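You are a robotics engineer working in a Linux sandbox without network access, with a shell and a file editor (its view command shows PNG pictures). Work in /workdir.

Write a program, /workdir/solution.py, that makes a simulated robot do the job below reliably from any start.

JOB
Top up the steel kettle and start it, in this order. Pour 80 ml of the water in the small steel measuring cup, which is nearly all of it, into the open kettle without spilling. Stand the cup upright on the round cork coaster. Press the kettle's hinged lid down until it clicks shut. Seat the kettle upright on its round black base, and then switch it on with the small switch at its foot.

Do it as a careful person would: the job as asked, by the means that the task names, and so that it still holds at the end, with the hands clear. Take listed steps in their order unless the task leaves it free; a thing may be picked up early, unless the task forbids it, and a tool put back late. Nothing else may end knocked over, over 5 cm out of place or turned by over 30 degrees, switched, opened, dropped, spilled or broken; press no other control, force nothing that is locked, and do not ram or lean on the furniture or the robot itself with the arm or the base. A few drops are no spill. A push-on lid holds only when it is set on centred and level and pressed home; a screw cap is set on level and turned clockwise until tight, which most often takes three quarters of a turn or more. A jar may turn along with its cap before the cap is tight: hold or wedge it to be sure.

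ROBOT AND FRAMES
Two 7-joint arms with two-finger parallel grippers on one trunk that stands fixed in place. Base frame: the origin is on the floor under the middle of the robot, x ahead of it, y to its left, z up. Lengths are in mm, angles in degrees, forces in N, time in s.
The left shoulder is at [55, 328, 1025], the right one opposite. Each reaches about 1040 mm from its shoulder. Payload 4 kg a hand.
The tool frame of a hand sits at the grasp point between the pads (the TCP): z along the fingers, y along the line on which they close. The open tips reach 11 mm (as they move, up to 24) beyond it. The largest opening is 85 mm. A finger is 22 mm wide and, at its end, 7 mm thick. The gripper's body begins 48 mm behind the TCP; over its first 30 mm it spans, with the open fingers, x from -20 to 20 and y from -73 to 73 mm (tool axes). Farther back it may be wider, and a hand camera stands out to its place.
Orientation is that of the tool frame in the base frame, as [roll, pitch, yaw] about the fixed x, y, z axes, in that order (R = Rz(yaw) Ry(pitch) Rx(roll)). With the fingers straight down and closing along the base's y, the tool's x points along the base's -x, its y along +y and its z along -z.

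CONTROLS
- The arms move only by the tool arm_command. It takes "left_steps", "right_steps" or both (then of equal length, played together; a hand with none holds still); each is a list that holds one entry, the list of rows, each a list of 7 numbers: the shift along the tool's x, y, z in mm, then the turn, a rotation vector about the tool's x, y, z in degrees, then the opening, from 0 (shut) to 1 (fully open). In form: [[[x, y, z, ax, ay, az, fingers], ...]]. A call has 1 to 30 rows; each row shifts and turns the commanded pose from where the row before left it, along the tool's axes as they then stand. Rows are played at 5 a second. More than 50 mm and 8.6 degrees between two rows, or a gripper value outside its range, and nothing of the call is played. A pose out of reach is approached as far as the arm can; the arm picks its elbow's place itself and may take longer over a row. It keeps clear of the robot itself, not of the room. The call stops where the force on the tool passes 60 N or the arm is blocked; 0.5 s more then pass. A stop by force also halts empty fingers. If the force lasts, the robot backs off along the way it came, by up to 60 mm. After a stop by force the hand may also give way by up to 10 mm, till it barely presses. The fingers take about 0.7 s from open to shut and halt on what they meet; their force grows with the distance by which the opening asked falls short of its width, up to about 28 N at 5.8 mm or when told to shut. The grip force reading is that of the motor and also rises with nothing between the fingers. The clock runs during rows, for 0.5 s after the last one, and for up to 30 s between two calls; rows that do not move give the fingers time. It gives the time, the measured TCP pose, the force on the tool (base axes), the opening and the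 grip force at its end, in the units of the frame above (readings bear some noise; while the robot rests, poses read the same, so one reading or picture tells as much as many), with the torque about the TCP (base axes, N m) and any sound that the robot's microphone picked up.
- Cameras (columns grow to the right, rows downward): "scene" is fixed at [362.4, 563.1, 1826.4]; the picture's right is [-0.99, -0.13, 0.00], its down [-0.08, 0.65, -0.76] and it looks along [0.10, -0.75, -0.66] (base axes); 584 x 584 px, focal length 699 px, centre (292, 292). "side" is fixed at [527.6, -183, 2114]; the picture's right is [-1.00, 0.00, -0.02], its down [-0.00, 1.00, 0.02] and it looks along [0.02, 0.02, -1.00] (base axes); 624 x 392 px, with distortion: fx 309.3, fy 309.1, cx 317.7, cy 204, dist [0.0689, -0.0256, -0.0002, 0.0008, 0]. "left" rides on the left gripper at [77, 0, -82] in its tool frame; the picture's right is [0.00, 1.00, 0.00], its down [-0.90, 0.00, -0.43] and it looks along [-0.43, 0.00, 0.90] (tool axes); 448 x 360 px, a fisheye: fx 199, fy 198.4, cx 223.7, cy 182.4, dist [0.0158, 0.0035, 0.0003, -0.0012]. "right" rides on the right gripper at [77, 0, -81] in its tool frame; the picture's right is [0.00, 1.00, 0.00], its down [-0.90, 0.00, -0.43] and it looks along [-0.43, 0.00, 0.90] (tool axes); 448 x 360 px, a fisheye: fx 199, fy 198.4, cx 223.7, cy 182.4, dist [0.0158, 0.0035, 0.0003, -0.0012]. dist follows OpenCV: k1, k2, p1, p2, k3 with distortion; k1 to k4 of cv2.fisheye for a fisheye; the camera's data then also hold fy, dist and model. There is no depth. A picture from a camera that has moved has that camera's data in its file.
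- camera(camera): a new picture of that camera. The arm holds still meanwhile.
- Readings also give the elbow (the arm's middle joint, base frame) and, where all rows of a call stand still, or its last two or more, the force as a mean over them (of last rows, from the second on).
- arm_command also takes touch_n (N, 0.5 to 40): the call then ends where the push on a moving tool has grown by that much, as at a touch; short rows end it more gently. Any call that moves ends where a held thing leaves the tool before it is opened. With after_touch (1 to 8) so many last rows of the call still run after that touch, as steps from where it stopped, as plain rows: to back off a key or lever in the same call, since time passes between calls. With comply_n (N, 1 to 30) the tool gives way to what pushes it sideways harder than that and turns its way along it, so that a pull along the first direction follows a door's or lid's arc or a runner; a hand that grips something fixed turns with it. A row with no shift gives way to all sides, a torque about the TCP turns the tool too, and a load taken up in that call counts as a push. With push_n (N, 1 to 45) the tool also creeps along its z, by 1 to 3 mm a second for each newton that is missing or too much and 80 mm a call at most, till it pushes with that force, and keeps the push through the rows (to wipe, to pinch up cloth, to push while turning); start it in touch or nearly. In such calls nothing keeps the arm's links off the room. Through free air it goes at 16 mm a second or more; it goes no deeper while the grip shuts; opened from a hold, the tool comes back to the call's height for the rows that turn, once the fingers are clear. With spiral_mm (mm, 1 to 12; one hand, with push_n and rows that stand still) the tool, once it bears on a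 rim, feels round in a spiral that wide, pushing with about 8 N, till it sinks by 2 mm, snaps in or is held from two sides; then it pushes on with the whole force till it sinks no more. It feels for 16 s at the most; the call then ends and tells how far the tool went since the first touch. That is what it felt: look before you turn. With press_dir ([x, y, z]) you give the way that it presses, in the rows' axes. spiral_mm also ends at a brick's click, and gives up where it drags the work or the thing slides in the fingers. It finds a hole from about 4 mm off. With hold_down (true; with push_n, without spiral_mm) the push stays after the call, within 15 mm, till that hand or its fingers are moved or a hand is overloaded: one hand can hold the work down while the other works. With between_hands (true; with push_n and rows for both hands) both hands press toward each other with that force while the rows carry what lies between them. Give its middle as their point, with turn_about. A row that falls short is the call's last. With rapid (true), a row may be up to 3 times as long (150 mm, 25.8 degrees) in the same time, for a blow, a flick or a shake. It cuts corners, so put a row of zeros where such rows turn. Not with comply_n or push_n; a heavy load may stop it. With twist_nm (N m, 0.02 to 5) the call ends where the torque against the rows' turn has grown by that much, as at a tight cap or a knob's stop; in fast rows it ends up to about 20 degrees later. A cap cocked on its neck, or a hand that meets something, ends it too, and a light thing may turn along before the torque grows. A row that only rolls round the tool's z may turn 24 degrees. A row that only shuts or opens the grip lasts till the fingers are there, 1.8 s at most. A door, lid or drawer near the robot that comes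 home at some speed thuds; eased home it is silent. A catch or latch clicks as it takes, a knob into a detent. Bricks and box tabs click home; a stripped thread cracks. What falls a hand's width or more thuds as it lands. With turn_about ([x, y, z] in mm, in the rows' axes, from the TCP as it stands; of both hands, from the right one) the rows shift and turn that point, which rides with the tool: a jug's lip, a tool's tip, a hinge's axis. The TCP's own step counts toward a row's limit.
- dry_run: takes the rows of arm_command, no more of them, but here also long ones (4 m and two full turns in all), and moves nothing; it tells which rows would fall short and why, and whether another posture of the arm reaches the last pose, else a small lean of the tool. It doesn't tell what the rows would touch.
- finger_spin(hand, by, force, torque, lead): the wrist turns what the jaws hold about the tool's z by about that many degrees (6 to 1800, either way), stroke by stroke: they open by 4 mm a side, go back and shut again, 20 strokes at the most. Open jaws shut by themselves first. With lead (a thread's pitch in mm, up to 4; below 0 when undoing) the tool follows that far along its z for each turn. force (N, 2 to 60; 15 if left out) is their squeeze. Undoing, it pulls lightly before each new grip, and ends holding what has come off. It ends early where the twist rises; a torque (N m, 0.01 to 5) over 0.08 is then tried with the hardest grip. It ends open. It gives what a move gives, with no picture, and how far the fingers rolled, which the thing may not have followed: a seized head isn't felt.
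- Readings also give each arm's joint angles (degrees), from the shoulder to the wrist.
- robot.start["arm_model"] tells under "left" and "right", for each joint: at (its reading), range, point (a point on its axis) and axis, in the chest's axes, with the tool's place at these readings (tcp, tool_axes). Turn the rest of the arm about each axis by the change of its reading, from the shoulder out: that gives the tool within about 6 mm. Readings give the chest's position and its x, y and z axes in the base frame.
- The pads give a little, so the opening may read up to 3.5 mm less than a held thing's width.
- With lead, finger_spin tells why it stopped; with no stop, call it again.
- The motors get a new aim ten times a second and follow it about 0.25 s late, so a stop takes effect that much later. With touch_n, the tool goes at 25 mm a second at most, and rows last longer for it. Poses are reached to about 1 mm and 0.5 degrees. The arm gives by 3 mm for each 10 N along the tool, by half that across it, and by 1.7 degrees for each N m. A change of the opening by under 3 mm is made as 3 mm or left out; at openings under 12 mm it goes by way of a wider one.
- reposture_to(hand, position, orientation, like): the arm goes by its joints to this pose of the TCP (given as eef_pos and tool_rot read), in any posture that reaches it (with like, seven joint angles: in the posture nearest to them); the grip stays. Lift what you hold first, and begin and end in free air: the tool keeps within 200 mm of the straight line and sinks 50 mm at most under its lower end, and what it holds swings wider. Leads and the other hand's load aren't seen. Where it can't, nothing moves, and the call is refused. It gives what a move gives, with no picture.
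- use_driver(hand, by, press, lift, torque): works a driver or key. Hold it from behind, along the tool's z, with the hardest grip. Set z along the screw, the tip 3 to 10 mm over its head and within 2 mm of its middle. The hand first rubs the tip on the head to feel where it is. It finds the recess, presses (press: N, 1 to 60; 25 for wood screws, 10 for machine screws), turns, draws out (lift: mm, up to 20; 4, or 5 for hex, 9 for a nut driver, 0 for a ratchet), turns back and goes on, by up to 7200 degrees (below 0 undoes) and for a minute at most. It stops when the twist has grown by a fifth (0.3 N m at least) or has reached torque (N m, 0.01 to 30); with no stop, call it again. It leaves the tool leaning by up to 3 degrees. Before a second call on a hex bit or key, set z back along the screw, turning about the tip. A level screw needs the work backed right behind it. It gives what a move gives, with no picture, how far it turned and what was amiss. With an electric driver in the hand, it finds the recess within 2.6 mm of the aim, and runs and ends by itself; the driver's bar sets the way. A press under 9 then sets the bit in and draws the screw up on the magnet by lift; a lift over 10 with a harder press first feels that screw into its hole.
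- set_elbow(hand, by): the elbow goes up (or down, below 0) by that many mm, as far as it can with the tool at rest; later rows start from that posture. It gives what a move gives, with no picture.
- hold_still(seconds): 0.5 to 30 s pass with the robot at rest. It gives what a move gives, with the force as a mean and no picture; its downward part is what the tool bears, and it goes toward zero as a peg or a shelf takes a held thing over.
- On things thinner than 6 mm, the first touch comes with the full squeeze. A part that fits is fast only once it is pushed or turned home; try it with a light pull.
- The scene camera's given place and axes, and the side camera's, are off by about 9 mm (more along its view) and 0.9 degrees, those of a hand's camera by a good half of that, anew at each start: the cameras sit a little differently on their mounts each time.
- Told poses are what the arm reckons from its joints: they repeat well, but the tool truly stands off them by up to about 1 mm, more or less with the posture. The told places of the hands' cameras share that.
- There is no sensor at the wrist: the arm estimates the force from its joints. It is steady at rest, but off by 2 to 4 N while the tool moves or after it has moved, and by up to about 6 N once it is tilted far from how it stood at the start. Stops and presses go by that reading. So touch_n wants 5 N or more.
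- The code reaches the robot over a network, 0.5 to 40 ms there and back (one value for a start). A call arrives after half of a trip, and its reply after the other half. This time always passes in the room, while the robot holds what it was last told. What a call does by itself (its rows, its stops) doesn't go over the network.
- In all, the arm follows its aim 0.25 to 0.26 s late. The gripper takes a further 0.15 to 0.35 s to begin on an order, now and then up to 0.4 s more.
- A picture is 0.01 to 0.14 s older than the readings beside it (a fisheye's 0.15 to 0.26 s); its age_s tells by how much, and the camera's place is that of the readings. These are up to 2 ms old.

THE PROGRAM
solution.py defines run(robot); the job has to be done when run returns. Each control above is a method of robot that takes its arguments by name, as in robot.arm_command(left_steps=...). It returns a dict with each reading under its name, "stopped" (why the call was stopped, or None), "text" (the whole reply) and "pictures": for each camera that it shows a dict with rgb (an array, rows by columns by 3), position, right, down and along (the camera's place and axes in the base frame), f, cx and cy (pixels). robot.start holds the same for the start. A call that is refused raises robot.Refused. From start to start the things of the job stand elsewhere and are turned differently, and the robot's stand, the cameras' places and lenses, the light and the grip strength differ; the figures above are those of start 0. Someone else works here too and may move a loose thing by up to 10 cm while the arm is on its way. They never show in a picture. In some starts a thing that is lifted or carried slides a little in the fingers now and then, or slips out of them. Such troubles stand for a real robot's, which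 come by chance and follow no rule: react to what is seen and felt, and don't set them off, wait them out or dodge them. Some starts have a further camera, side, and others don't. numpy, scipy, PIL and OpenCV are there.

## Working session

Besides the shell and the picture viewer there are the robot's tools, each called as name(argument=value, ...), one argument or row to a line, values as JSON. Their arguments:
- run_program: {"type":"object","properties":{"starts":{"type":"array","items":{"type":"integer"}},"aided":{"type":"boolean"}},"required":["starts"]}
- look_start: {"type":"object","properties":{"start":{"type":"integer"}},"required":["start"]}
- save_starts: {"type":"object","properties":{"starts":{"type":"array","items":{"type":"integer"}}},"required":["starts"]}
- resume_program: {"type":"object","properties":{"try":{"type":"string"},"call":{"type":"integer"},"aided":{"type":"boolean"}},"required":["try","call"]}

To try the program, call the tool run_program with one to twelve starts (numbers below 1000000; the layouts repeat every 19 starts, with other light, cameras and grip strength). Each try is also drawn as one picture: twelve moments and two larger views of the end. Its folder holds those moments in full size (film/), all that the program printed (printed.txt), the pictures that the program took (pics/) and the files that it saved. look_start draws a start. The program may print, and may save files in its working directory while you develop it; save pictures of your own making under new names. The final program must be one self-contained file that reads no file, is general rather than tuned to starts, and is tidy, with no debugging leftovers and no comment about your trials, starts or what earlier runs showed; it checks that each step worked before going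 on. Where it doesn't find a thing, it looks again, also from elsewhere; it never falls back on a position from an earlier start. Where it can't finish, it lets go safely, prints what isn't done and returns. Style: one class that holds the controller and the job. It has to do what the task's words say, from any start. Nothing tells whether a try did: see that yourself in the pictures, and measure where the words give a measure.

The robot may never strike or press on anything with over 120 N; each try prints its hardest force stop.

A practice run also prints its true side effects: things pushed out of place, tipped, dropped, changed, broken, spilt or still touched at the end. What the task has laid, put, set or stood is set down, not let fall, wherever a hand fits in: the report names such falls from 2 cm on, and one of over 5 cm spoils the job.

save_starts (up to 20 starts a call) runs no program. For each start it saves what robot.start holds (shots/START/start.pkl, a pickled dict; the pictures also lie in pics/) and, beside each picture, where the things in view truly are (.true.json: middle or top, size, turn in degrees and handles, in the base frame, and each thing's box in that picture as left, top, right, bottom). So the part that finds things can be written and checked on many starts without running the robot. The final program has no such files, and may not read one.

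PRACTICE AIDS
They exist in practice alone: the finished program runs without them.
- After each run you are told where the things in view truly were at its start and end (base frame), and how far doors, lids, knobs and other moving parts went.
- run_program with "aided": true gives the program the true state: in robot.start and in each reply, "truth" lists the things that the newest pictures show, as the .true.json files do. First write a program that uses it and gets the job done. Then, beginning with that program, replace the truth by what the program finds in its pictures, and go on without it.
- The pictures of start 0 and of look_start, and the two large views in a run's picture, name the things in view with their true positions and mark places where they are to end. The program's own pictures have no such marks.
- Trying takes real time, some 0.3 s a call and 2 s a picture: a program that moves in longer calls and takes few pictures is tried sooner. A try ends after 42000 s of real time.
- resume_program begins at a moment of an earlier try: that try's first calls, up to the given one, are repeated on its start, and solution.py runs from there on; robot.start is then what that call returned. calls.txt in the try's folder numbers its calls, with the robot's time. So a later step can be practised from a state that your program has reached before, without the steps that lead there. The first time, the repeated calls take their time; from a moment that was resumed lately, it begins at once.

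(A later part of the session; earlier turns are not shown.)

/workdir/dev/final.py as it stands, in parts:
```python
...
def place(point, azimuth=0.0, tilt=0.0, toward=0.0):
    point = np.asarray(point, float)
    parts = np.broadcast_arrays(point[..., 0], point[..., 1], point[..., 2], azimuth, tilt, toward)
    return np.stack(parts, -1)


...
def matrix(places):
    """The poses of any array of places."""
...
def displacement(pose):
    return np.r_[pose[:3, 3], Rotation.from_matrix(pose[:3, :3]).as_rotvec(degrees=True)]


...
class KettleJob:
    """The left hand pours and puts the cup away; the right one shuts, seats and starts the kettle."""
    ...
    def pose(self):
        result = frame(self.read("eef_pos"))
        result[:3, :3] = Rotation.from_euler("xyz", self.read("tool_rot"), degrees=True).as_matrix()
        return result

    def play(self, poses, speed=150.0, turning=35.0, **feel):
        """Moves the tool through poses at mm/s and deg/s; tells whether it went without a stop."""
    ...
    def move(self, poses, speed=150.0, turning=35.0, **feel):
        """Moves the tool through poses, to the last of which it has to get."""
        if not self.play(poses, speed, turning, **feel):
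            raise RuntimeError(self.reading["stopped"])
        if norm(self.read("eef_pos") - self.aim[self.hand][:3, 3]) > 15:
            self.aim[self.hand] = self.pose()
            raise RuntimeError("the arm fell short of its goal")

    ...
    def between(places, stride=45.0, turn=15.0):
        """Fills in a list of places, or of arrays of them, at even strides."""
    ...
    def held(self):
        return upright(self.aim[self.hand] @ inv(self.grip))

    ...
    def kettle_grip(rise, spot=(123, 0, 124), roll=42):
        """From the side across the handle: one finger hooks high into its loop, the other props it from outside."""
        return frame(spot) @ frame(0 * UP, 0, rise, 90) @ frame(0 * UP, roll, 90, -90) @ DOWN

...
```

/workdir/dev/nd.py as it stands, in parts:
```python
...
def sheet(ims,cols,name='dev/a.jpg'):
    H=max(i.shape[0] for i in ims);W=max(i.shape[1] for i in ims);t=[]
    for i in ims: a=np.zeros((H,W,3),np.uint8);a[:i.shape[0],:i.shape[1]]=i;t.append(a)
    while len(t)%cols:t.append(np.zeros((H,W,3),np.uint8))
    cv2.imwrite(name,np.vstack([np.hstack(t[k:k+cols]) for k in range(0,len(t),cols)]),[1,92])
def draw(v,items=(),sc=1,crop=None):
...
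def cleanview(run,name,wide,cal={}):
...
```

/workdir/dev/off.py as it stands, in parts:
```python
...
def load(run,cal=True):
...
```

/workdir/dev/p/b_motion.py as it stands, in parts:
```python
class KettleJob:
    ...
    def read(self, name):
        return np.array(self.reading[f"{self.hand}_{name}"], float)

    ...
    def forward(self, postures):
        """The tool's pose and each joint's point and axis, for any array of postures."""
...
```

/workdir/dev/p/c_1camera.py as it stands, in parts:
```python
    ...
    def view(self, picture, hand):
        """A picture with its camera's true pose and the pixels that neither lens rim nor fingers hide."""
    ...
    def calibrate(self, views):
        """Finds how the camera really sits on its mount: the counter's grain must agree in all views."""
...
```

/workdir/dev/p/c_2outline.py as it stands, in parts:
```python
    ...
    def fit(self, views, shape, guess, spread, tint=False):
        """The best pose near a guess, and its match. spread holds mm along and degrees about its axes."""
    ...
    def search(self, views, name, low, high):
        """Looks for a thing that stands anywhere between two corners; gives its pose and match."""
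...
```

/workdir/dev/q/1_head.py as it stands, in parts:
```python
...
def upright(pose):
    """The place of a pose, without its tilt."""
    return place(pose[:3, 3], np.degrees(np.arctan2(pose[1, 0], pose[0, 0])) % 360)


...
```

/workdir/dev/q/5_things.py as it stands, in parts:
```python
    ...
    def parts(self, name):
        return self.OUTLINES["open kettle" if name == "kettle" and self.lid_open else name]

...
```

View /workdir/dev/a.jpg

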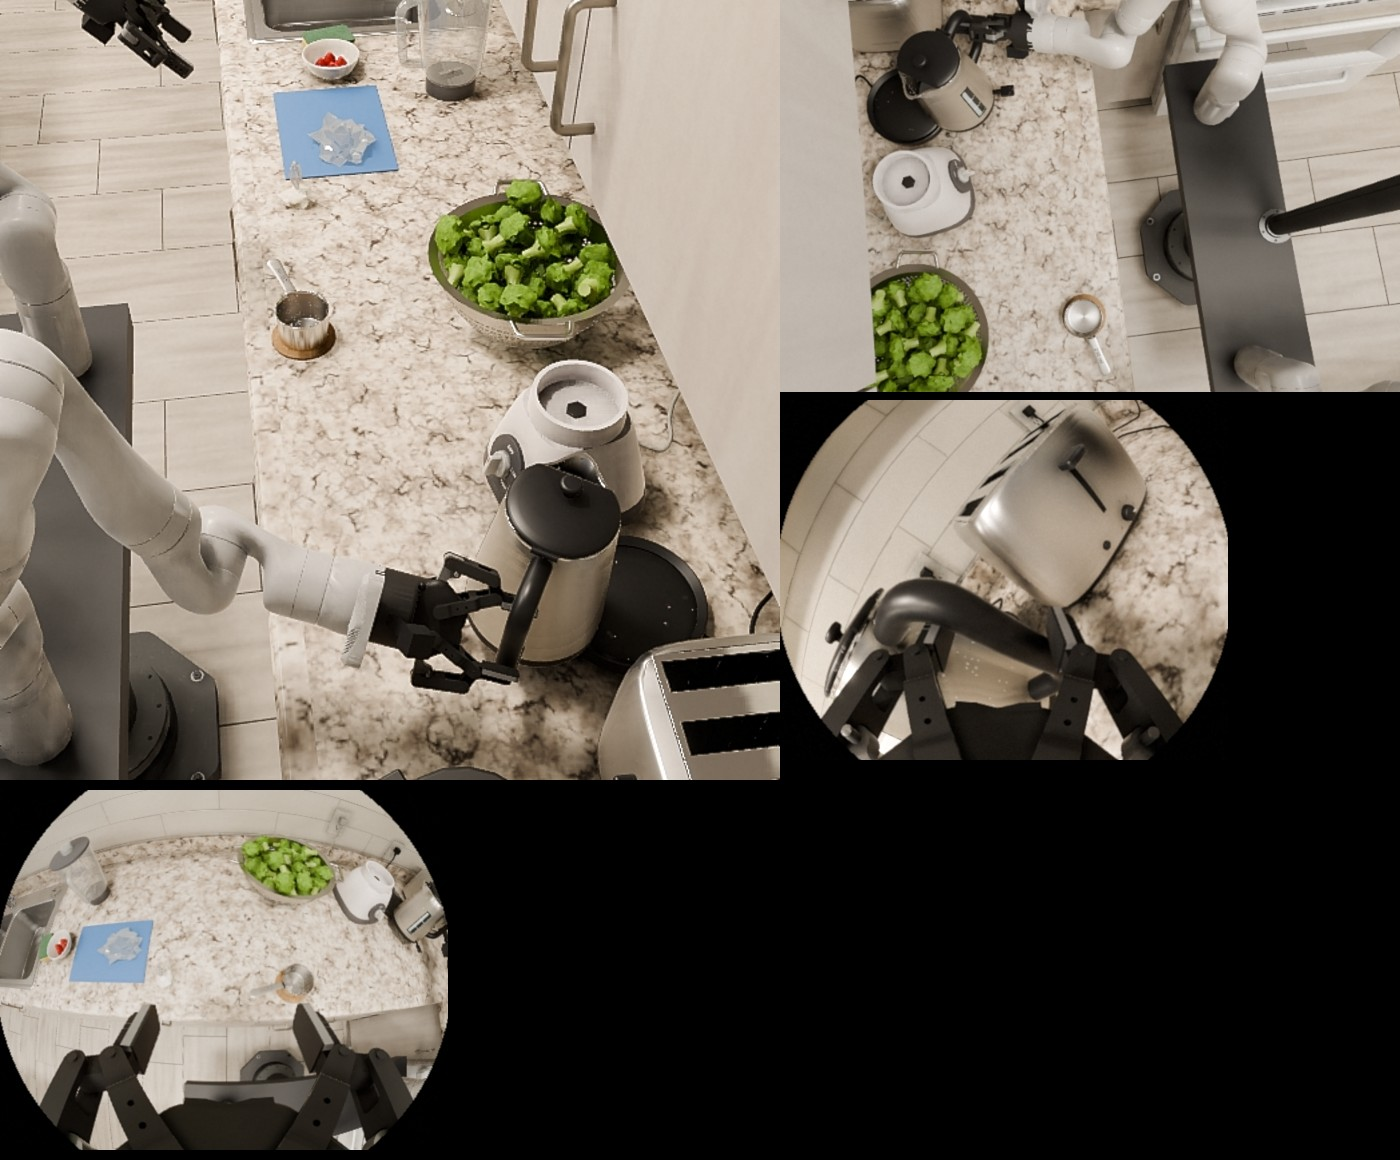

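```bash
cd /workdir; grep -rh "blocked" runs/*/printed.txt runs/*/log.txt 2>/dev/null | cut -c1-260 | sort | uniq | tail -20; cat dev/nd.py | head -40; cat dev/x22.py; sed -n 60,108p dev/q/z_dev.py
```

```text
  STOP arm_command stopped in row 11 (left hand): the arm was blocked; the commanded pose is now the measured one
  STOP arm_command stopped in row 18 (left hand): the arm was blocked; the commanded pose is now the measured one
  STOP arm_command stopped in row 2 (left hand): the arm was blocked (upper arm on something outside); the commanded pose is now the measured one
  STOP arm_command stopped in row 20 (left hand): the arm was blocked (upper arm on something outside); the commanded pose is now the measured one
  STOP arm_command stopped in row 4 (left hand): the arm was blocked (hand on something outside); the commanded pose is now the measured one
  STOP arm_command stopped in row 5 (left hand): the arm was blocked (hand on something outside); the commanded pose is now the measured one
  STOP arm_command stopped in row 5 (left hand): the arm was blocked; the commanded pose is now the measured one
  STOP arm_command stopped in row 6 (left hand): the arm was blocked (hand on something outside); the commanded pose is now the measured one
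  STOP arm_command stopped in row 6 (left hand): the arm was blocked; the commanded pose is now the measured one
  STOP arm_command stopped in row 7 (left hand): the arm was blocked; the commanded pose is now the measured one
 317.8 STOP let_go stopped in row 4 (right hand): the arm was blocked; the commanded pose is now the measured one
 t 18.0 pos [365.1, -399.9, 1067.5] rot [179.3, -64.4, 39.7] F [1.5, -0.1, 3.7] T [0.04, 0.74, 0.12] w 85.3 0.1 q [55.1, -68.7, 64.6, 133.4, 18.2, 36.9, 44.8] stop stopped in row 3 (right hand): the arm was blocked (upper arm on something outside); the command
Could not seat the kettle on its base yet: stopped in row 4 (right hand): the arm was blocked; the commanded pose is now the measured one
Could not seat the kettle on its base yet: stopped in row 5 (right hand): the arm was blocked; the commanded pose is now the measured one
STOP  stopped (right hand): the arm was blocked (hand on something outside); the commanded pose is now the measured 
STOP let_go stopped in row 4 (right hand): the arm was blocked; the commanded pose is now the measured one
STOP stopped in row 3 (right hand): the arm was blocked (upper arm on something outside); the commanded pose is now the measured one
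stopped in row 5 (right hand): the arm was blocked; the commanded pose is now the measured one
import sys,time,glob,pickle,os; sys.path.insert(0,'/workdir/dev')
from cam import start
os.chdir('/workdir')
exec(''.join(open(f).read() for f in sorted(glob.glob('dev/q/[1-6]_*.py'))+['dev/q/z_dev.py']))
class R: pass
r_=R(); r_.start=start(0)[0]; j=KettleJob(r_); D=Dev(r_)
def shots(run):
    S=pickle.load(open(sorted(glob.glob('runs/'+run+'*'))[0]+'/shots.pkl','rb'))
    for n,v in enumerate(S): v['edges']={}; v['n']=n; v['run']=run
    return S
def tplace(v,name): D.truth=v['truth']; return D.tpose(name)
def terr(v,name,p): D.truth=v['truth']; return D.err(name,upright(p) if p.ndim==2 else p)
def sheet(ims,cols,name='dev/a.jpg'):
    H=max(i.shape[0] for i in ims);W=max(i.shape[1] for i in ims);t=[]
    for i in ims: a=np.zeros((H,W,3),np.uint8);a[:i.shape[0],:i.shape[1]]=i;t.append(a)
    while len(t)%cols:t.append(np.zeros((H,W,3),np.uint8))
    cv2.imwrite(name,np.vstack([np.hstack(t[k:k+cols]) for k in range(0,len(t),cols)]),[1,92])
def draw(v,items=(),sc=1,crop=None):
    im=cv2.resize(v['rgb'][...,::-1],None,fx=sc,fy=sc,interpolation=cv2.INTER_CUBIC); allp=[]
    for shape,pose in items:
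        p,n,s=j.trace(v,shape,pose[None]); 
        for a,c in zip(p[0],s[0]):
            if c: a=(a+0.5)*sc-0.5; allp.append(a); cv2.circle(im,tuple(np.int32(np.round(a*16))),16,(0,255,0),-1,cv2.LINE_AA,4)
    if crop:
        c=(np.min(allp,0)+np.max(allp,0))/2; x0,y0=np.int32(np.clip(c-crop/2,0,np.array(im.shape[1::-1])-crop)); im=im[y0:y0+crop,x0:x0+crop].copy()
    cv2.putText(im,'%s#%d %s'%(v['run'][:3],v['n'],v['tag']),(3,14),0,0.45,(0,255,255),1); return im
def layouts():
    import json; L=[]
    for n in range(19):
        T={}
        for f in glob.glob('shots/%d/pics/*.true.json'%n):
            d=json.load(open(f)); d=d if isinstance(d,list) else d.get('things',d)
            for t in d: T[t['name']]=t
        D.truth=T; w={k:D.tpose(k) for k in ('kettle','cup','coaster','base','blender')}
        if w['base'] is None: w['base']=w['blender']-place((-26,201,0))
        if w['blender'] is None: w['blender']=w['base']+place((-26,201,0))
        L.append(w)
    return L
def offline(w,hand,lid=False,opening=80):
    d=Dev(r_); d.lid_open=lid; d.hand=hand; d.use(hand); d.opening[hand]=opening

class Bench(Dev):
    again=True
    def pour(s):
        if s.near('cup','kettle',270): s.take_cup()
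    def put_cup(s):
        if s.trail: super().put_cup()
    def seat_kettle(s):
        super().seat_kettle()
        if s.again: s.again=False; s.say('AGAIN'); s.carry_kettle(); s.say('seated',s.seated())
def run(robot):
    d=Bench(robot); d.ATTEMPTS=4
    try: d.run()
    except KeyboardInterrupt: pass
    finally: d.finish()
        g=s.grip
        try: return super().check_grip(**kw)
        finally:
            pv=frame(g[:3,3]); T=s.pose()@inv(s.grip); k=s.truth.get('measuring cup'); c=(43.5,0,-26)
            s.say('grip',who(),'#%d'%(len(s.shots)-1),'%.2f'%s.lastfit[1],'seen',displacement(inv(s.pose()@inv(g)@pv)@s.lastfit[0]).round(1),*(('left',(apply(inv(T),np.array([k['centre']]))[0]-c).round(1),'tilt',k['tilt']) if k else ()),'w',s.read('grip_width'),s.read('finger_force'))
    def detour(s,a,b,c):
        m,st=super().detour(a,b,c); kind='direct' if np.allclose(m,(a+b)/2) else 'rest' if np.allclose(m,s.REST) else 'RANDOM'
        if st>0.25 or kind=='RANDOM' or c: s.say('detour',who(),kind,'%.2f'%st,a.round(),m.round(),b.round(),{n:round(float(x[0])) for n,x in s.gaps(np.vstack([np.linspace(a,m,25),np.linspace(m,b,25)])[None]).items() if x[0]<20})
        return m,st
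    def reposture(s,q):
        a=s.read('joint angles')
        try: super().reposture(q)
        except s.robot.Refused: s.say('REFUSED',who(),a.round(),q.round(),s.forward(q)[0][:3,3].round(),loud=True); raise
        e=s.read('joint angles')-q
        if np.abs(e).max()>12: s.say('stray',who(),q.round(),e.round())
    def release(s):
        if s.opening[s.hand]>0 and s.truth:
            s.call('camera',camera='right'); s.say('seat',s.err('kettle',s.held()),'tilt',s.truth['kettle']['tilt'],'held z %.1f'%(s.held()[2]-s.where['kettle'][2]),'w',s.read('grip_width'),s.read('joint angles').round(),s.read('wrist_force').round())
        return super().release()
    def water(s,v,c):
        w=super().water(v,c); s.say('water %.1f'%w); return w
    def lid_is_up(s,views):
        s.say('lid',[round(float(s.match([v],s.RAISED_LID,matrix(s.where['kettle'])[None],1.5)[0,0]),2) for v in views]); return super().lid_is_up(views)
    def lamp_is_lit(s):
        r=super().lamp_is_lit(); s.say('lamp',r); return r
    def strain(s,*a):
        r=super().strain(*a); s.laststrain=(r,a); return r
    def plan(s,*a,**k):
        ch=None
        try: ch,q=super().plan(*a,**k); return ch,q
        finally:
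            r,(P,*o)=s.laststrain; i=r.argmin()
            if len(o)>1 and o[1] is not None: o[1]=o[1][i:i+1]
            g=s.gaps(P[i:i+1],*o); s.say('plan',who(),'%.2f'%r[i],None if ch is None else ch.round(),{n:round(float(x[0])) for n,x in g.items() if x[0]<25},loud=ch is None)
    def finish(s):
        pickle.dump(s.shots,open('shots.pkl','wb')); open('log.txt','w').write('\n'.join(s.log)+'\n')
        print('t %.0f'%s.reading['time_s'],'fill',s.fill,'pics',len(s.shots),'real %.0f'%(time.time()-T0))
def who():
    f=sys._getframe(1); n=[]
    while f:
        c=f.f_code.co_name
        if c in('survey','locate','watch','confirm','check_grip','take_cup','turn_cup','pour','put_cup','shut_lid','turn_kettle','take_kettle','seat_kettle','carry_kettle','switch_on','let_go','lamp_is_lit','press','take','release','travel') and (not n or n[-1]!=c): n.append(c)
        f=f.f_back
    return '/'.join(n[:2][::-1])
def run(robot):
    d=Dev(robot)
    try: d.run()
    except KeyboardInterrupt: pass
    finally: d.finish()
```

```bash
cd /workdir; cat > dev/n9.py <<'E'
exec(open('/workdir/dev/nd.py').read())
j.hand='right'
q=np.array([-30.1, 23.4, -25.6, 137.5, -16.0, -61.8, -32.5])
P,pts,ax=j.forward(q); print(P.round(2)); print(pts.round()); print(ax.round(2))
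com=np.array([668,-372,1020.]); 
for i in range(7): print(i+1, round(float(np.cross((com-pts[i])/1000,[0,0,-14.5])@ax[i]),2), round(float(np.cross((P[:3,3]-P[:3,2]*110-pts[i])/1000,[0,0,-14])@ax[i]),2))
import json
for n in ('151','172'):
    print(open(f'runs/047_start97/pics/{n}_right.json').read()[:600])
E
python dev/n9.py; grep -h "seat \|plan seat\|plan carry" runs/04[2-5]*/log.txt | cut -c1-200 | head -60
```

```text
[[  -0.13   -0.34    0.93  606.77]
 [  -0.74   -0.59   -0.32 -473.13]
 [   0.66   -0.73   -0.17 1070.6 ]
 [   0.      0.      0.      1.  ]]
[[  60. -330.  897.]
 [  57. -335. 1025.]
 [ 126. -382. 1218.]
 [ 199. -418. 1412.]
 [ 279. -387. 1222.]
 [ 319. -374. 1125.]
 [ 475. -428. 1095.]]
[[ 0.    0.    1.  ]
 [ 0.5   0.87  0.  ]
 [-0.34  0.2  -0.92]
 [ 0.11  0.98  0.17]
 [-0.38 -0.12  0.92]
 [ 0.36  0.9   0.26]
 [-0.93  0.32  0.17]]
1 0.0 0.0
2 7.93 6.14
3 1.61 0.79
4 6.58 4.21
5 -0.59 -0.65
6 4.53 2.65
7 1.65 0.0
{"position": [511.3, -470.8, 1096.1], "right": [0.4702, -0.7087, -0.5261], "down": [-0.6416, 0.135, -0.7551], "along": [0.6061, 0.6925, -0.3911], "f": 199.0, "cx": 223.7, "cy": 182.4, "fy": 198.4, "dist": [0.0158, 0.0035, 0.0003, -0.0012], "model": "fisheye", "age_s": 0.243}
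{"position": [707.5, -413.6, 1246.1], "right": [-0.2144, -0.9579, -0.1908], "down": [-0.9766, 0.2068, 0.0591], "along": [-0.0172, 0.199, -0.9799], "f": 199.0, "cx": 223.7, "cy": 182.4, "fy": 198.4, "dist": [0.0158, 0.0035, 0.0003, -0.0012], "model": "fisheye", "age_s": 0.238}
 164.4 plan carry_kettle/take_kettle 0.47 [304.   0. 217.   0.  92. 174.] {'left appliances': 17}
 200.4 plan carry_kettle/take_kettle 0.40 [291.   3. 216.   0.  89. 183.] {'left appliances': 18}
 240.4 seat [-3.1 -2.4  2.4 -0.8] tilt 5 held z -2.6 w 58.3 [-53.  41. -23. 127.  72. -68. -58.] [ 2. -2. -5.]
 278.8 plan carry_kettle/take_kettle 0.50 [304.   1. 216.   0.  89. 181.] {'left appliances': 14}
 331.8 seat [ 2.7  1.4 -2.6 -4.5] tilt 2 held z -5.6 w 58.8 [-34.  42.   2. 128.  67. -89. -57.] [ 4. -0. -2.]
 425.9 plan carry_kettle/take_kettle 0.48 [302.  -1. 217.   0.  37. 173.] {'left appliances': 16, 'right appliances': 23}
 469.1 seat [-1.5  1.5  5.   0.8] tilt 3 held z 1.0 w 59.5 [ 13.  47.  -6. 102. -70. -84. -18.] [ 1. -0. -6.]
 482.9 plan seat_kettle/locate 0.00 [ -5.  30. 178.] {}
 498.3 plan carry_kettle/take_kettle 0.57 [210.  -1. 218.   0.  35.   0.] {'left appliances': 11, 'right appliances': 22}
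 535.1 seat [-0.4 -0.3  3.1 -0.9] tilt 3 held z -0.9 w 59.5 [ 10.  47. -11. 103. -67. -87. -18.] [ 2. -1. -6.]
 549.8 plan seat_kettle/locate 0.00 [ -4.  30. 177.] {}
 108.2 plan carry_kettle/take_kettle 0.64 [294.  -1. 215.   0.  84. 145.] {'left appliances': 13, 'right appliances': 19}
 144.7 plan carry_kettle/take_kettle 0.57 [289.  -1. 219.   0.  84. 146.] {'left appliances': 13}
 188.3 seat [-1.5  2.2  5.5  1.3] tilt 3 held z 1.5 w 59.1 [  5.  47. -17. 103. -65. -90. -16.] [ 3. -4. -2.]
 203.0 plan seat_kettle/locate 0.00 [ -2.  30. 179.] {}
 218.9 plan carry_kettle/take_kettle 0.63 [221.  -1. 217.   0.  36.   0.] {'left appliances': 10, 'right appliances': 21}
 255.5 seat [-0.   1.   2.8  0.3] tilt 3 held z -1.2 w 59.6 [ 11.  47.  -8. 102. -70. -86. -18.] [ 4. -1. -1.]
 270.1 plan seat_kettle/locate 0.00 [ -0.  30. 174.] {}
 202.5 plan carry_kettle/take_kettle 0.50 [291.  -1. 218.   0. 139. 125.] {'left appliances': 17}
 225.7 plan carry_kettle/take_kettle 0.52 [292.   0. 212.   0.  74.  99.] {'left appliances': 17}
 261.3 plan carry_kettle/take_kettle 0.56 [303.   3. 216.   0. 104. 116.] {'left appliances': 16}
 307.1 seat [-9.2 -3.1  1.8  4.7] tilt 3 held z -3.2 w 59.8 [-73.  39. -21. 134.  80. -73. -55.] [-3. -4. -2.]
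 398.9 plan carry_kettle/take_kettle 0.49 [295.  -0. 221.   0.  96. 149.] {'left appliances': 15}
 437.9 seat [ 0.2 -0.5  1.7 -0.3] tilt 3 held z -2.3 w 59.8 [-66.  41. -13. 137.  74. -81. -49.] [ -2.  -0. -10.]
 193.8 plan carry_kettle/take_kettle 0.52 [292.   0. 218.   0. 129. 121.] {'left appliances': 15}
 230.1 plan carry_kettle/take_kettle 0.59 [280.  -1. 218.   0. 123. 103.] {'left appliances': 17}
 277.5 seat [-1.   0.5  2.7 -0.2] tilt 3 held z -0.3 w 60.0 [  6.  45. -17. 112. -67. -94. -22.] [-1. -5. -6.]
 292.0 plan seat_kettle/locate 0.00 [  0.  30. 172.] {}
 307.7 plan carry_kettle/take_kettle 0.45 [222.  -1. 218.   0.  35.   0.] {'left appliances': 16, 'right appliances': 21}
 341.2 seat [-0.7  0.6  1.4  0.2] tilt 2 held z -0.6 w 61.2 [  9.  43. -13. 113. -68. -90. -23.] [-1. -4. -7.]
 355.7 plan seat_kettle/locate 0.00 [ -6.  30. 178.] {}
 214.2 plan carry_kettle/take_kettle 0.60 [291.  -1. 218.   0. 139. 125.] {'left appliances': 17, 'right appliances': 25}
 250.6 plan carry_kettle/take_kettle 0.55 [297.  -1. 214.   0. 133. 127.] {'left appliances': 17}
 294.6 seat [-1.7 -1.4  1.6 -0.4] tilt 2 held z -1.4 w 60.5 [-70.  42. -17. 135.  79. -79. -50.] [ -0.   4. -11.]
 328.8 plan carry_kettle/take_kettle 0.51 [305.  -0. 219.   0.  35.  93.] {'left appliances': 14}
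 372.1 seat [-1.1  2.2  3.2 -0.4] tilt 2 held z 0.2 w 61.2 [  2.  45. -23. 114. -64. -95. -20.] [ 2.  0. -7.]
 386.6 plan seat_kettle/locate 0.00 [ -5.  30. 176.] {}
 402.3 plan carry_kettle/take_kettle 0.47 [210.  -1. 220.   1.  36.   1.] {'left appliances': 18, 'right appliances': 17}
 437.4 seat [-1.2  0.  -6.  -0.4] tilt 3 held z -10.0 w 59.8 [  9.  44. -12. 113. -66. -90. -24.] [ 1. -1. -4.]
 452.2 plan seat_kettle/locate 0.00 [ -1.  30. 175.] {}
 194.6 plan carry_kettle/take_kettle 0.47 [284.  -1. 218.   1.  99. 110.] {'left appliances': 16}
 227.8 plan carry_kettle/take_kettle 0.58 [287.  -1. 219.   0.  35. 147.] {'left appliances': 17, 'right appliances': 23}
 269.8 seat [-2.1  1.   1.7 -0.8] tilt 2 held z -1.3 w 59.7 [-71.  44. -25. 132.  66. -73. -46.] [  0.  -3. -15.]
 304.4 plan carry_kettle/take_kettle 0.42 [299.   6. 218.   0.  69. 185.] {'left appliances': 19}
 348.4 seat [-1.3  2.4  2.5  0.1] tilt 3 held z -1.5 w 59.7 [ -3.  50. -30.  92. -64. -87.  -2.] [ -0.  -3. -11.]
 362.3 plan seat_kettle/locate 0.00 [ -3.  30. 178.] {}
 378.0 plan carry_kettle/take_kettle 0.46 [210.  -0. 216.   1.  35.   0.] {'left appliances': 19, 'right appliances': 17}
 415.8 seat [ 0.6  0.9  2.2 -0.6] tilt 3 held z -1.8 w 59.3 [  9.  50.  -9.  92. -69. -82. -10.] [ -1.  -4. -11.]
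 430.6 plan seat_kettle/locate 0.00 [ -6.  30. 177.] {}
```

```bash
cd /workdir; cat > dev/x23.py <<'E'

np.set_printoptions(suppress=True,linewidth=200)
def run(robot):
    import copy
    j=KettleJob.__new__(KettleJob); j.robot=robot; j.reading=robot.start; j.hand='right'; j.opening={'right':58,'left':85}; j.trail=[]; j.heard=''
    P=j.pose(); j.aim={'right':P}
    print('z axis',P[:3,2].round(3),'pos',P[:3,3],j.read('joint angles'),j.read('wrist_force'),j.read('ft_torque'))
    j.grip=j.kettle_grip(0); k=j.held(); print('held',k.round(1),displacement(inv(matrix(k)@j.grip)@P).round(1))
    k[2]=939
    def say(tag,goal):
        P=j.pose(); e=P@inv(goal)
        print(tag,'t %.1f'%j.reading['time_s'],'d',(P[:3,3]-goal[:3,3]).round(),'rot',displacement(e)[3:].round(1),'q',j.read('joint angles').round(),'F',j.read('wrist_force').round(),(j.reading['stopped'] or '')[:50])
    seat=np.array([791,-366,930.]); top=seat+(0,0,80); front=np.array([-150.,0,0]); last=218
    way=[k,place([k[0],k[1],top[2]],k[3]),place(top+front,k[3]+(last-k[3])*0.3),place(top+front*0.6,last),place(seat+(0,0,60),last)]
    j.move(matrix(k)@j.grip,20,10); say('start',matrix(k)@j.grip)
    for speed,turn,n in ((60,20,8),(30,10,16)):
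        poses=matrix(j.between(way,speed/5,turn/5))@j.grip
        for name,ps in (('out',poses),('back',poses[::-1])):
            for i in range(0,len(ps),n if name=='out' else 25):
                part=ps[i:i+(n if name=='out' else 25)]
                j.play(part,speed*2,min(42,turn*2)); say(f'{speed} {name} {i}',part[-1])
    print(j.reading['text'][-300:])
E
cat dev/final.py dev/x23.py > solution.py
```

```text
(no output)
```

resume_program(
  try="047_start97",
  call=129,
)

```text
start 97: the program ran to its end; ended at 334 s after 19 calls; force stops 0; side effects: kettle is still touched; picture: runs/049_start97/film.png
truly, at the start (base frame, mm): measuring cup middle [513.0, -23.0, 940.0], turned 94.0 degrees; kettle middle [511.0, -257.0, 1012.0], turned -176.0 degrees; cork coaster middle [454.0, 152.0, 916.0], turned -113.0 degrees; kettle lid middle [489.0, -259.0, 1170.0], turned to 81.9 degrees (shut 0.0, open 82.0); kettle base top [791.0, -366.0, 931.0], turned 180.0 degrees; kettle switch middle [481.0, -162.0, 936.0], turned to -0.0 degrees (shut 0.0, open 14.0); knotted salt sachet middle [475.0, 485.0, 955.0], turned 180.0 degrees; broccoli floret middle [682.0, 187.0, 1052.0], turned -104.0 degrees; blender base dial middle [667.0, -182.0, 984.0], turned to 0.0 degrees (shut 0.0, open 140.0); broccoli floret middle [702.0, 208.0, 1008.0], turned -107.0 degrees; broccoli floret middle [683.0, 151.0, 1013.0], turned -31.0 degrees; broccoli floret middle [741.0, 216.0, 1027.0], turned 177.0 degrees; broccoli floret middle [725.0, 164.0, 1038.0], turned 90.0 degrees; broccoli floret middle [712.0, 116.0, 1032.0], turned -129.0 degrees; crumpled freezer bag middle [570.0, 640.0, 931.0], turned 180.0 degrees; broccoli floret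 middle [700.0, 107.0, 988.0], turned 165.0 degrees
truly, at the end (base frame, mm): measuring cup middle [442.0, 193.0, 945.0], turned 106.0 degrees; kettle middle [539.0, -293.0, 1037.0], turned -46.0 degrees; cork coaster middle [454.0, 151.0, 917.0], turned -113.0 degrees; kettle lid middle [519.0, -278.0, 1139.0], turned to -0.0 degrees (shut 0.0, open 82.0); kettle base top [791.0, -366.0, 931.0], turned 180.0 degrees; kettle switch middle [486.0, -373.0, 956.0], turned to 0.0 degrees (shut 0.0, open 14.0); blender base dial middle [667.0, -182.0, 984.0], turned to 0.0 degrees (shut 0.0, open 140.0); kettle base middle [791.0, -366.0, 925.0], turned -150.0 degrees; blender base middle [765.0, -165.0, 996.0], turned -80.0 degrees; toaster lever middle [790.0, -645.0, 1035.0], slid to -0.0 (shut 0.0, open 74.0); kettle base cord middle [931.0, -413.0, 952.0]; toaster middle [807.0, -645.0, 1006.0], turned -92.0 degrees; kettle base plug middle [978.0, -400.0, 1075.0], turned -90.0 degrees; knotted salt sachet middle [475.0, 485.0, 955.0], turned 180.0 degrees; broccoli floret middle [741.0, 44.0, 1037.0], turned 105.0 degrees; blender base cord middle [935.0, -95.0, 970.0]
truly, parts that move: kettle lid turns from 0 (shut) to 82 (open) degrees: 81.9 at the start, -0 to 81.9 on the way, -0 at the end; kettle switch turns from 0 (shut) to 14 (open) degrees: -0 at the start, -0 to -0 on the way, 0 at the end; blender base dial turns from 0 (shut) to 140 (open) degrees: 0 at the start, 0 to 0 on the way, 0 at the end; toaster lever slides from 0 (shut) to 74 (open) mm: -0 at the start, -0 to -0 on the way, -0 at the end; coffee maker lid turns from 0 (shut) to 100 (open) degrees: -0 at the start, -0 to -0 on the way, -0 at the end
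4.5    0.     0. ] [-0.1 -1.8  3.2 -1.1 -1.  -0.6]
start t 265.7 d [-0.  0.  0.] rot [0.5 0.  0. ] q [-57.  41. -29. 124.  75. -67. -60.] F [  2.   2. -13.] 
60 out 0 t 268.0 d [ 0. -0. -0.] rot [ 0.1  0.5 -0.2] q [-60.  30. -31. 121.  75. -64. -74.] F [  1.   2. -14.] 
60 out 8 t 270.1 d [-0.  0. -1.] rot [ 0.2  1.  -0.2] q [-58.  29. -29. 121.  58. -59. -67.] F [  2.   1. -13.] 
60 out 16 t 272.4 d [ -1.  -0. -16.] rot [ 0.7  3.5 -0.2] q [-44.  24. -25. 130.  16. -57. -46.] F [ -2.   1. -13.] 
60 out 24 t 275.0 d [ 0. -0. -4.] rot [ 0.4  1.2 -0.1] q [-12.  26. -28. 129. -50. -79. -18.] F [ -4.   2. -16.] 
60 out 32 t 277.3 d [ 1. -0. -5.] rot [ 0.7  1.  -0.1] q [  0.  36. -26. 109. -69. -91.  -8.] F [ -4.   2. -14.] 
60 out 40 t 279.5 d [ 0.  1. -1.] rot [ 0.4  0.7 -0.1] q [  1.  41. -24. 101. -67. -89.  -4.] F [ -5.   2. -16.] 
60 back 0 t 285.4 d [-1. -0.  2.] rot [ 0.2 -0.   0. ] q [-55.  29. -26. 120.  48. -58. -62.] F [ -2.   2. -13.] 
60 back 25 t 289.7 d [-1.  0.  4.] rot [ 0.5  0.4 -0. ] q [-57.  40. -29. 124.  75. -67. -62.] F [  1.   1. -12.] 
30 out 0 t 294.3 d [0. 0. 0.] rot [ 0.2  0.4 -0.1] q [-60.  30. -31. 121.  74. -64. -74.] F [  1.   2. -13.] 
30 out 16 t 298.0 d [ 0.  0. -1.] rot [0.5 0.5 0.2] q [-58.  30. -28. 121.  57. -59. -67.] F [  0.   3. -13.] 
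30 out 32 t 302.5 d [-1. -1. -1.] rot [ 0.3  0.5 -0.3] q [-41.  24. -24. 132.  10. -62. -44.] F [ -2.   2. -13.] 
30 out 48 t 306.3 d [-0.  0. -1.] rot [0.9 0.6 0. ] q [ -8.  26. -28. 127. -56. -82. -17.] F [ -4.   2. -14.] 
30 out 64 t 310.7 d [-0. -0. -0.] rot [ 0.5  0.7 -0. ] q [  0.  37. -26. 107. -68. -91.  -7.] F [ -3.   1. -16.] 
30 out 80 t 312.5 d [-0. -1. -1.] rot [ 0.4  0.8 -0.1] q [  1.  41. -24. 101. -67. -89.  -4.] F [ -5.   1. -14.] 
30 back 0 t 319.2 d [-0.  1.  0.] rot [ 0.1  0.7 -0.2] q [-11.  25. -26. 129. -50. -79. -19.] F [ -3.   1. -14.] 
30 back 25 t 325.5 d [ 0.  1. -0.] rot [ 0.3  0.5 -0.1] q [-56.  30. -28. 120.  50. -57. -63.] F [  0.   2. -14.] 
30 back 50 t 331.2 d [0. 1. 1.] rot [ 0.3  0.5 -0.3] q [-60.  31. -32. 122.  76. -65. -73.] F [  1.   1. -11.] 
30 back 75 t 333.9 d [-0.  1. -0.] rot [0.6 0.4 0.1] q [-58.  41. -30. 124.  75. -66. -60.] F [  3.   2. -12.] 
nger_force: 17.7
right_joint angles: [-57.9, 41.4, -29.7, 124.0, 75.0, -66.2, -60.5]
right_elbow: [201.9, -566.9, 1342.0]
right joints allow a turn about the tool's z of: [120.0, -240.0]
chest position: [0.2, -0.0, 1024.7]
chest axes: [[1.0, 0.0, -0.0003], [0.0, 1.0, 0.0001], [0.0003, -0.0001, 1.0]]
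```

```bash
cd /workdir; cp dev/final.py solution.py
```

```text
(no output)
```

```bash
cd /workdir; sed -n 40,80p dev/nd.py; cat > dev/n10.py <<'E'
exec(open('/workdir/dev/nd.py').read())
import json
run='047_start97'
def cv(name,w=85):
    d=json.load(open(f'runs/{run}/pics/{name}.json')); d['rgb']=cv2.imread(f'runs/{run}/pics/{name}.png')[...,::-1].copy()
    hand=name.split('_')[1]; j.reading=dict(j.reading); j.reading[hand+'_grip_width']=w
    v=j.view(d,hand); v['run']=run; v['n']=int(name[:3]); v['tag']=''; return v
L=[cv(n) for n in('008_left','012_left','016_left')]; j.calibrate(L)
Rr=[cv(n) for n in('020_right','024_right','028_right')]; j.calibrate(Rr)
base=place((791,-366,914)); j.lid_open=False
ims=[]
for n in ('121_right','172_right','185_right'):
    v=cv(n,70 if n=='185_right' else 85); j.where['base']=base; p,s=j.search([v],'base',base,(130,130)); print(n,'base',upright(p)[:2].round(1),round(float(s),2)); ims.append(draw(v,[(np.vstack(j.parts('base')),p)]))
for n in ('203_right','227_right','231_right','255_right'):
    v=cv(n); k=place((791,-366,930),218); j.where['kettle']=k; p,s=j.search([v],'kettle',k,(130,130)); print(n,'kettle',upright(p)[:4].round(1),round(float(s),2)); ims.append(draw(v,[(np.vstack(j.parts('kettle')),p)]))
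V=[cv(n) for n in ('207_left','209_left','213_left','217_right','219_right','222_right')]
p,s=j.search(V,'base',place((600,-80,914)),(360,520)); print('survey base',upright(p)[:2].round(1),round(float(s),2))
v=cv('227_right'); ims.append(draw(v,[(np.vstack(j.parts('base')),matrix(base))]))
sheet(ims,3)
E
python dev/n10.py
```

```text
    d=Dev(r_); d.lid_open=lid; d.hand=hand; d.use(hand); d.opening[hand]=opening
    for k,p in w.items():
        if p is not None: d.note(k,p)
    return d
def cleanview(run,name,wide,cal={}):
    import json
    def raw(n):
        f='runs/%s/pics/%s'%(run,n); c=json.load(open(f+'.json')); c['rgb']=cv2.imread(f+'.png')[...,::-1].copy(); return c
    hand=name.split('_')[1]
    if (run,hand) not in cal:
        j.correction[hand]=np.eye(4); j.reading={**j.reading,hand+'_grip_width':85.}
        V=[j.view(raw(os.path.basename(f)[:-4]),hand) for f in sorted(glob.glob('runs/%s/pics/*_%s.png'%(run,hand)))[1:4]]
        j.calibrate(V); cal[run,hand]=j.correction[hand]
    j.correction[hand]=cal[run,hand]; j.reading={**j.reading,hand+'_grip_width':wide}
    v=j.view(raw(name),hand); v.update(run=run,n=int(name[:3]),tag=hand); return v
121_right base [ 792.3 -368.5] 0.5
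172_right base [ 789.7 -369. ] 0.52
185_right base [ 789.2 -368. ] 0.48
203_right kettle [ 799.1 -382.9  930.   216.5] 0.34
227_right kettle [ 799.4 -383.2  930.   216.3] 0.3
231_right kettle [ 799.6 -381.7  930.   216.6] 0.32
255_right kettle [ 785.  -367.7  930.   223.3] 0.55
survey base [ 788.3 -370.2] 0.25
```

View /workdir/dev/a.jpg

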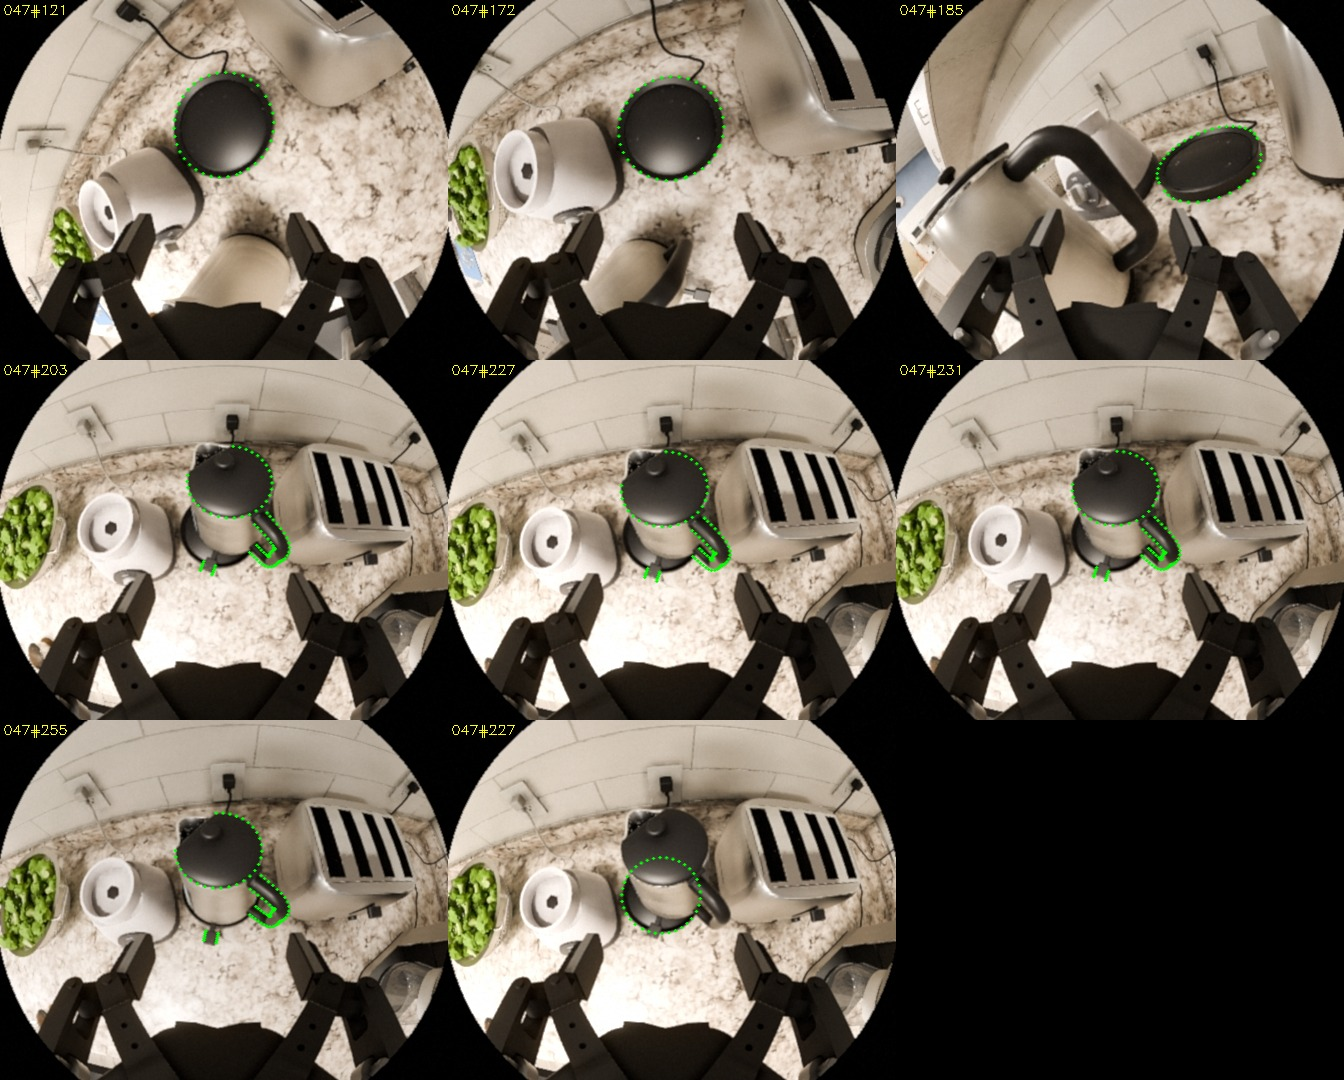

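```bash
cd /workdir; cat > dev/n11.py <<'E'
exec(open('/workdir/dev/nd.py').read())
run='047_start97'; j.lid_open=False; ims=[]
k=place((520,-275,914),310)
for n,w in (('143_right',85),('151_right',70),('177_right',85),('185_right',70),('239_right',70)):
    v=cleanview(run,n,w)
    if n=='239_right': k=place((799,-382,930),216)
    if w==85: j.where['kettle']=k; p,s=j.search([v],'kettle',k,(130,130)); k=upright(p)
    else: p,s=j.fit([v],np.vstack(j.parts('kettle')),matrix(k),(5,5,0,0,0,2.5))
    print(n,upright(p)[:4].round(1),round(float(s),2)); ims.append(draw(v,[(np.vstack(j.parts('kettle')),p)]))
im=cv2.imread(f'runs/{run}/film/09_354s.png'); ims.append(cv2.resize(im[250:,170:],(448,360)))
sheet(ims,3)
E
python dev/n11.py
```

```text
143_right [ 530.  -258.5  914.   304.3] 0.6
151_right [ 531.5 -257.5  914.   302.5] 0.58
177_right [ 531.3 -260.   914.   305.6] 0.62
185_right [ 534.  -259.9  914.   304.3] 0.56
239_right [ 799.4 -380.8  930.   219. ] 0.31
```

View /workdir/dev/a.jpg

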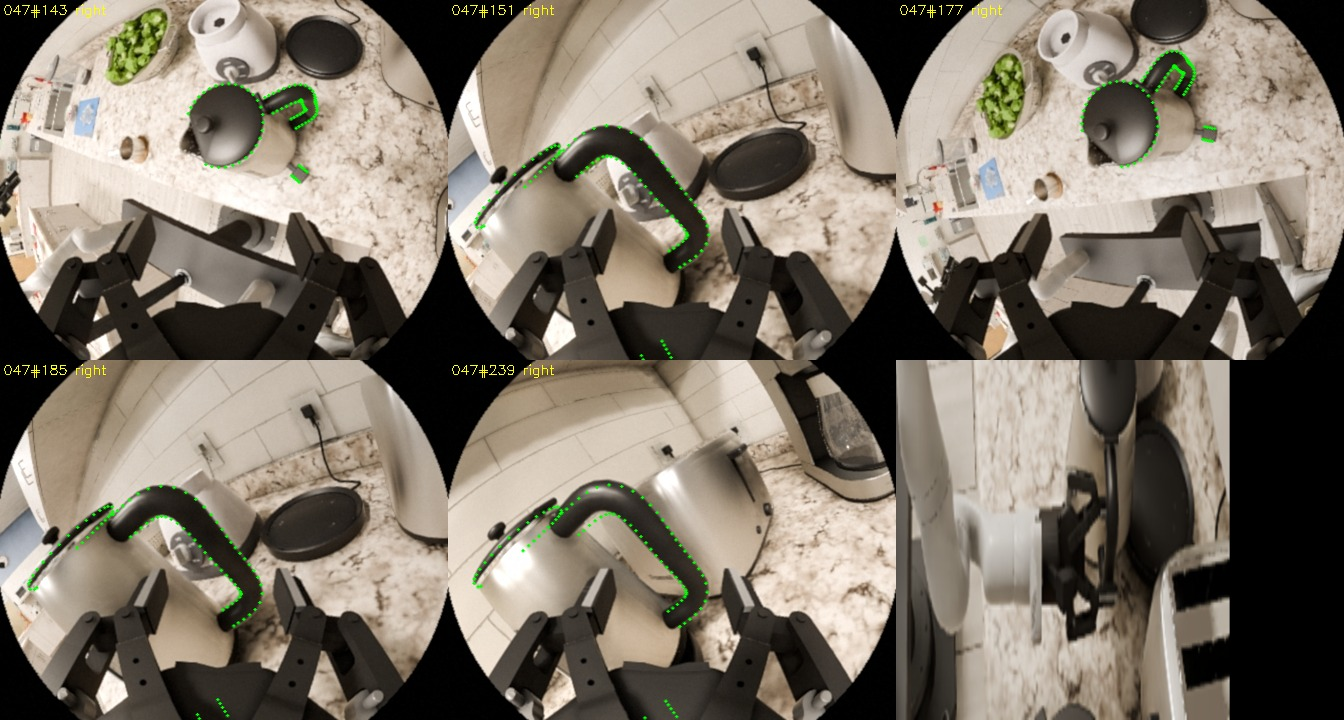

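```bash
cd /workdir/dev; python - <<'E'
import json,glob
for f in sorted(glob.glob('../shots/*/pics/*.true.json'))[:400]:
    d=json.load(open(f)); d=d if isinstance(d,list) else d.get('things',d)
    for t in d:
        if t['name']=='measuring cup': last=t
print(last)
E
grep -h "water\|ml" ../runs/0[34]*/printed.txt | cut -c1-160 | tail -25; grep -n "hold_still" q/*.py
```

```text
{'name': 'measuring cup', 'centre': [459.0, -58.0, 940.0], 'size': [165.0, 78.0, 52.0], 'yaw': -106.0, 'tilt': 0, 'foot_top_z': [914.0, 966.0], 'handles': [[446.0, -104.0, 964.0]], 'box': [280, 175, 318, 249]}
Could not pour 80 ml into the kettle yet: the cup has slipped
Could not pour 80 ml into the kettle yet: the cup is not in sight
Could not pour 80 ml into the kettle yet: the cup is not in sight
Could not pour 80 ml into the kettle yet: the cup is not in sight
Could not pour 80 ml into the kettle yet: stopped (right hand): the force on the tool passed its limit at 64 N (the readings are from after the stop); the comma
Could not pour 80 ml into the kettle yet: the arm fell short of its goal
Could not pour 80 ml into the kettle yet: the cup has been moved
Could not pour 80 ml into the kettle yet: the cup has been moved
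Could not pour 80 ml into the kettle yet: the cup has been moved
Could not pour 80 ml into the kettle yet: the cup has been moved
Could not pour 80 ml into the kettle yet: the cup has been moved
Could not pour 80 ml into the kettle yet: the cup has been moved
Could not pour 80 ml into the kettle yet: the cup has been moved
Could not pour 80 ml into the kettle yet: the cup has been moved
Could not pour 80 ml into the kettle yet: the cup has been moved
Could not pour 80 ml into the kettle yet: the cup has been moved
Not done: pour 80 ml into the kettle; stand the cup on the coaster; shut the lid; seat the kettle on its base; switch the kettle on; take the hand clear
Could not pour 80 ml into the kettle yet: the cup has been moved
Could not pour 80 ml into the kettle yet: the cup has been moved
Could not pour 80 ml into the kettle yet: the cup has been moved
q/6_job.py:87:        self.call("hold_still", seconds=1.5)
q/6_job.py:98:            self.call("hold_still", seconds=1.5)
q/6_job.py:120:        self.call("hold_still", seconds=4)
```

```bash
cd /workdir; grep -h "water \|fill" runs/04[0-5]*/log.txt runs/04[0-5]*/printed.txt 2>/dev/null | grep fill | cut -c1-60 | tr '\n' ';'; echo; for s in 112 113 95 96 97 98; do echo $s $(grep -n "hold_still" runs/047_start$s/calls.txt | cut -d: -f2 | tr '\n' ' '); ls runs/047_start$s/pics/*_left.png | xargs -n1 basename | cut -c1-3 | tr '\n' ' '; echo; done; ls dev/*.py | tr '\n' ' '
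```

```text
t 168 fill 91.11 pics 22 real 2878;t 126 fill 89.26 pics 20 real 2415;t 132 fill 89.26 pics 20 real 2799;t 162 fill 89.26 pics 22 real 2787;t 128 fill 92.035 pics 20 real 2667;t 133 fill 91.11 pics 20 real 2861;t 172 fill 89.26 pics 22 real 2424;t 167 fill 89.26 pics 22 real 2786;t 867 fill None pics 74 real 2306;t 166 fill 89.26 pics 22 real 2478;t 155 fill 90.185 pics 22 real 2792;t 584 fill None pics 54 real 1446;t 304 fill None pics 23 real 695;t 513 fill None pics 54 real 1235;t 390 fill None pics 34 real 822;t 487 fill None pics 45 real 1193;t 466 fill None pics 40 real 1069;
112 56 142.9 s hold_still 59 150.0 s hold_still 72 174.7 s hold_still
000 008 012 016 059 060 067 069 074 077 078 083 084 086 095 096 099 100 112 
113 57 139.9 s hold_still 60 147.5 s hold_still 73 171.7 s hold_still
000 008 012 016 058 059 068 070 075 079 080 084 085 087 096 097 100 101 114 
95 53 121.5 s hold_still 56 128.4 s hold_still 69 153.1 s hold_still
000 008 012 016 052 053 062 064 069 073 074 079 080 082 091 092 095 096 108 
96 41 96.0 s hold_still 44 103.4 s hold_still 57 127.8 s hold_still
000 008 012 016 036 037 046 048 053 057 058 063 064 066 076 077 079 080 092 
97 41 96.7 s hold_still 44 103.5 s hold_still 57 128.1 s hold_still
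000 008 012 016 036 037 046 049 053 057 058 063 064 066 076 077 079 080 092 207 209 213 
98 40 97.3 s hold_still 43 104.9 s hold_still 56 129.8 s hold_still
000 008 012 016 036 037 045 047 052 056 057 062 063 065 075 076 078 079 092 
dev/cam.py dev/data.py dev/e1.py dev/e10.py dev/e11.py dev/e12.py dev/e2.py dev/e3.py dev/e4.py dev/e5.py dev/e6.py dev/e7.py dev/e8.py dev/e9.py dev/final.py dev/fitnull.py dev/g1.py dev/g2.py dev/g3.py dev/g4.py dev/g5.py dev/g6.py dev/g7.py dev/g8.py dev/g9.py dev/h1.py dev/h2.py dev/h3.py dev/h4.py dev/k1.py dev/k2.py dev/k3.py dev/kin.py dev/lib0.py dev/m1.py dev/m2.py dev/m3.py dev/m4.py dev/m5.py dev/m6.py dev/m7.py dev/m8.py dev/mont.py dev/n1.py dev/n10.py dev/n11.py dev/n2.py dev/n3.py dev/n4.py dev/n5.py dev/n6.py dev/n7.py dev/n8.py dev/n9.py dev/nd.py dev/o1.py dev/o10.py dev/o11.py dev/o12.py dev/o2.py dev/o3.py dev/o4.py dev/o5.py dev/o6.py dev/o7.py dev/o8.py dev/o9.py dev/off.py dev/offk.py dev/offplan.py dev/offplan2.py dev/res.py dev/sh.py dev/shapes.py dev/summ.py dev/sv.py dev/t1.py dev/t2.py dev/tab.py dev/tl.py dev/x1.py dev/x2.py dev/x20.py dev/x21.py dev/x22.py dev/x23.py dev/x3.py dev/x4.py dev/x5.py 
```

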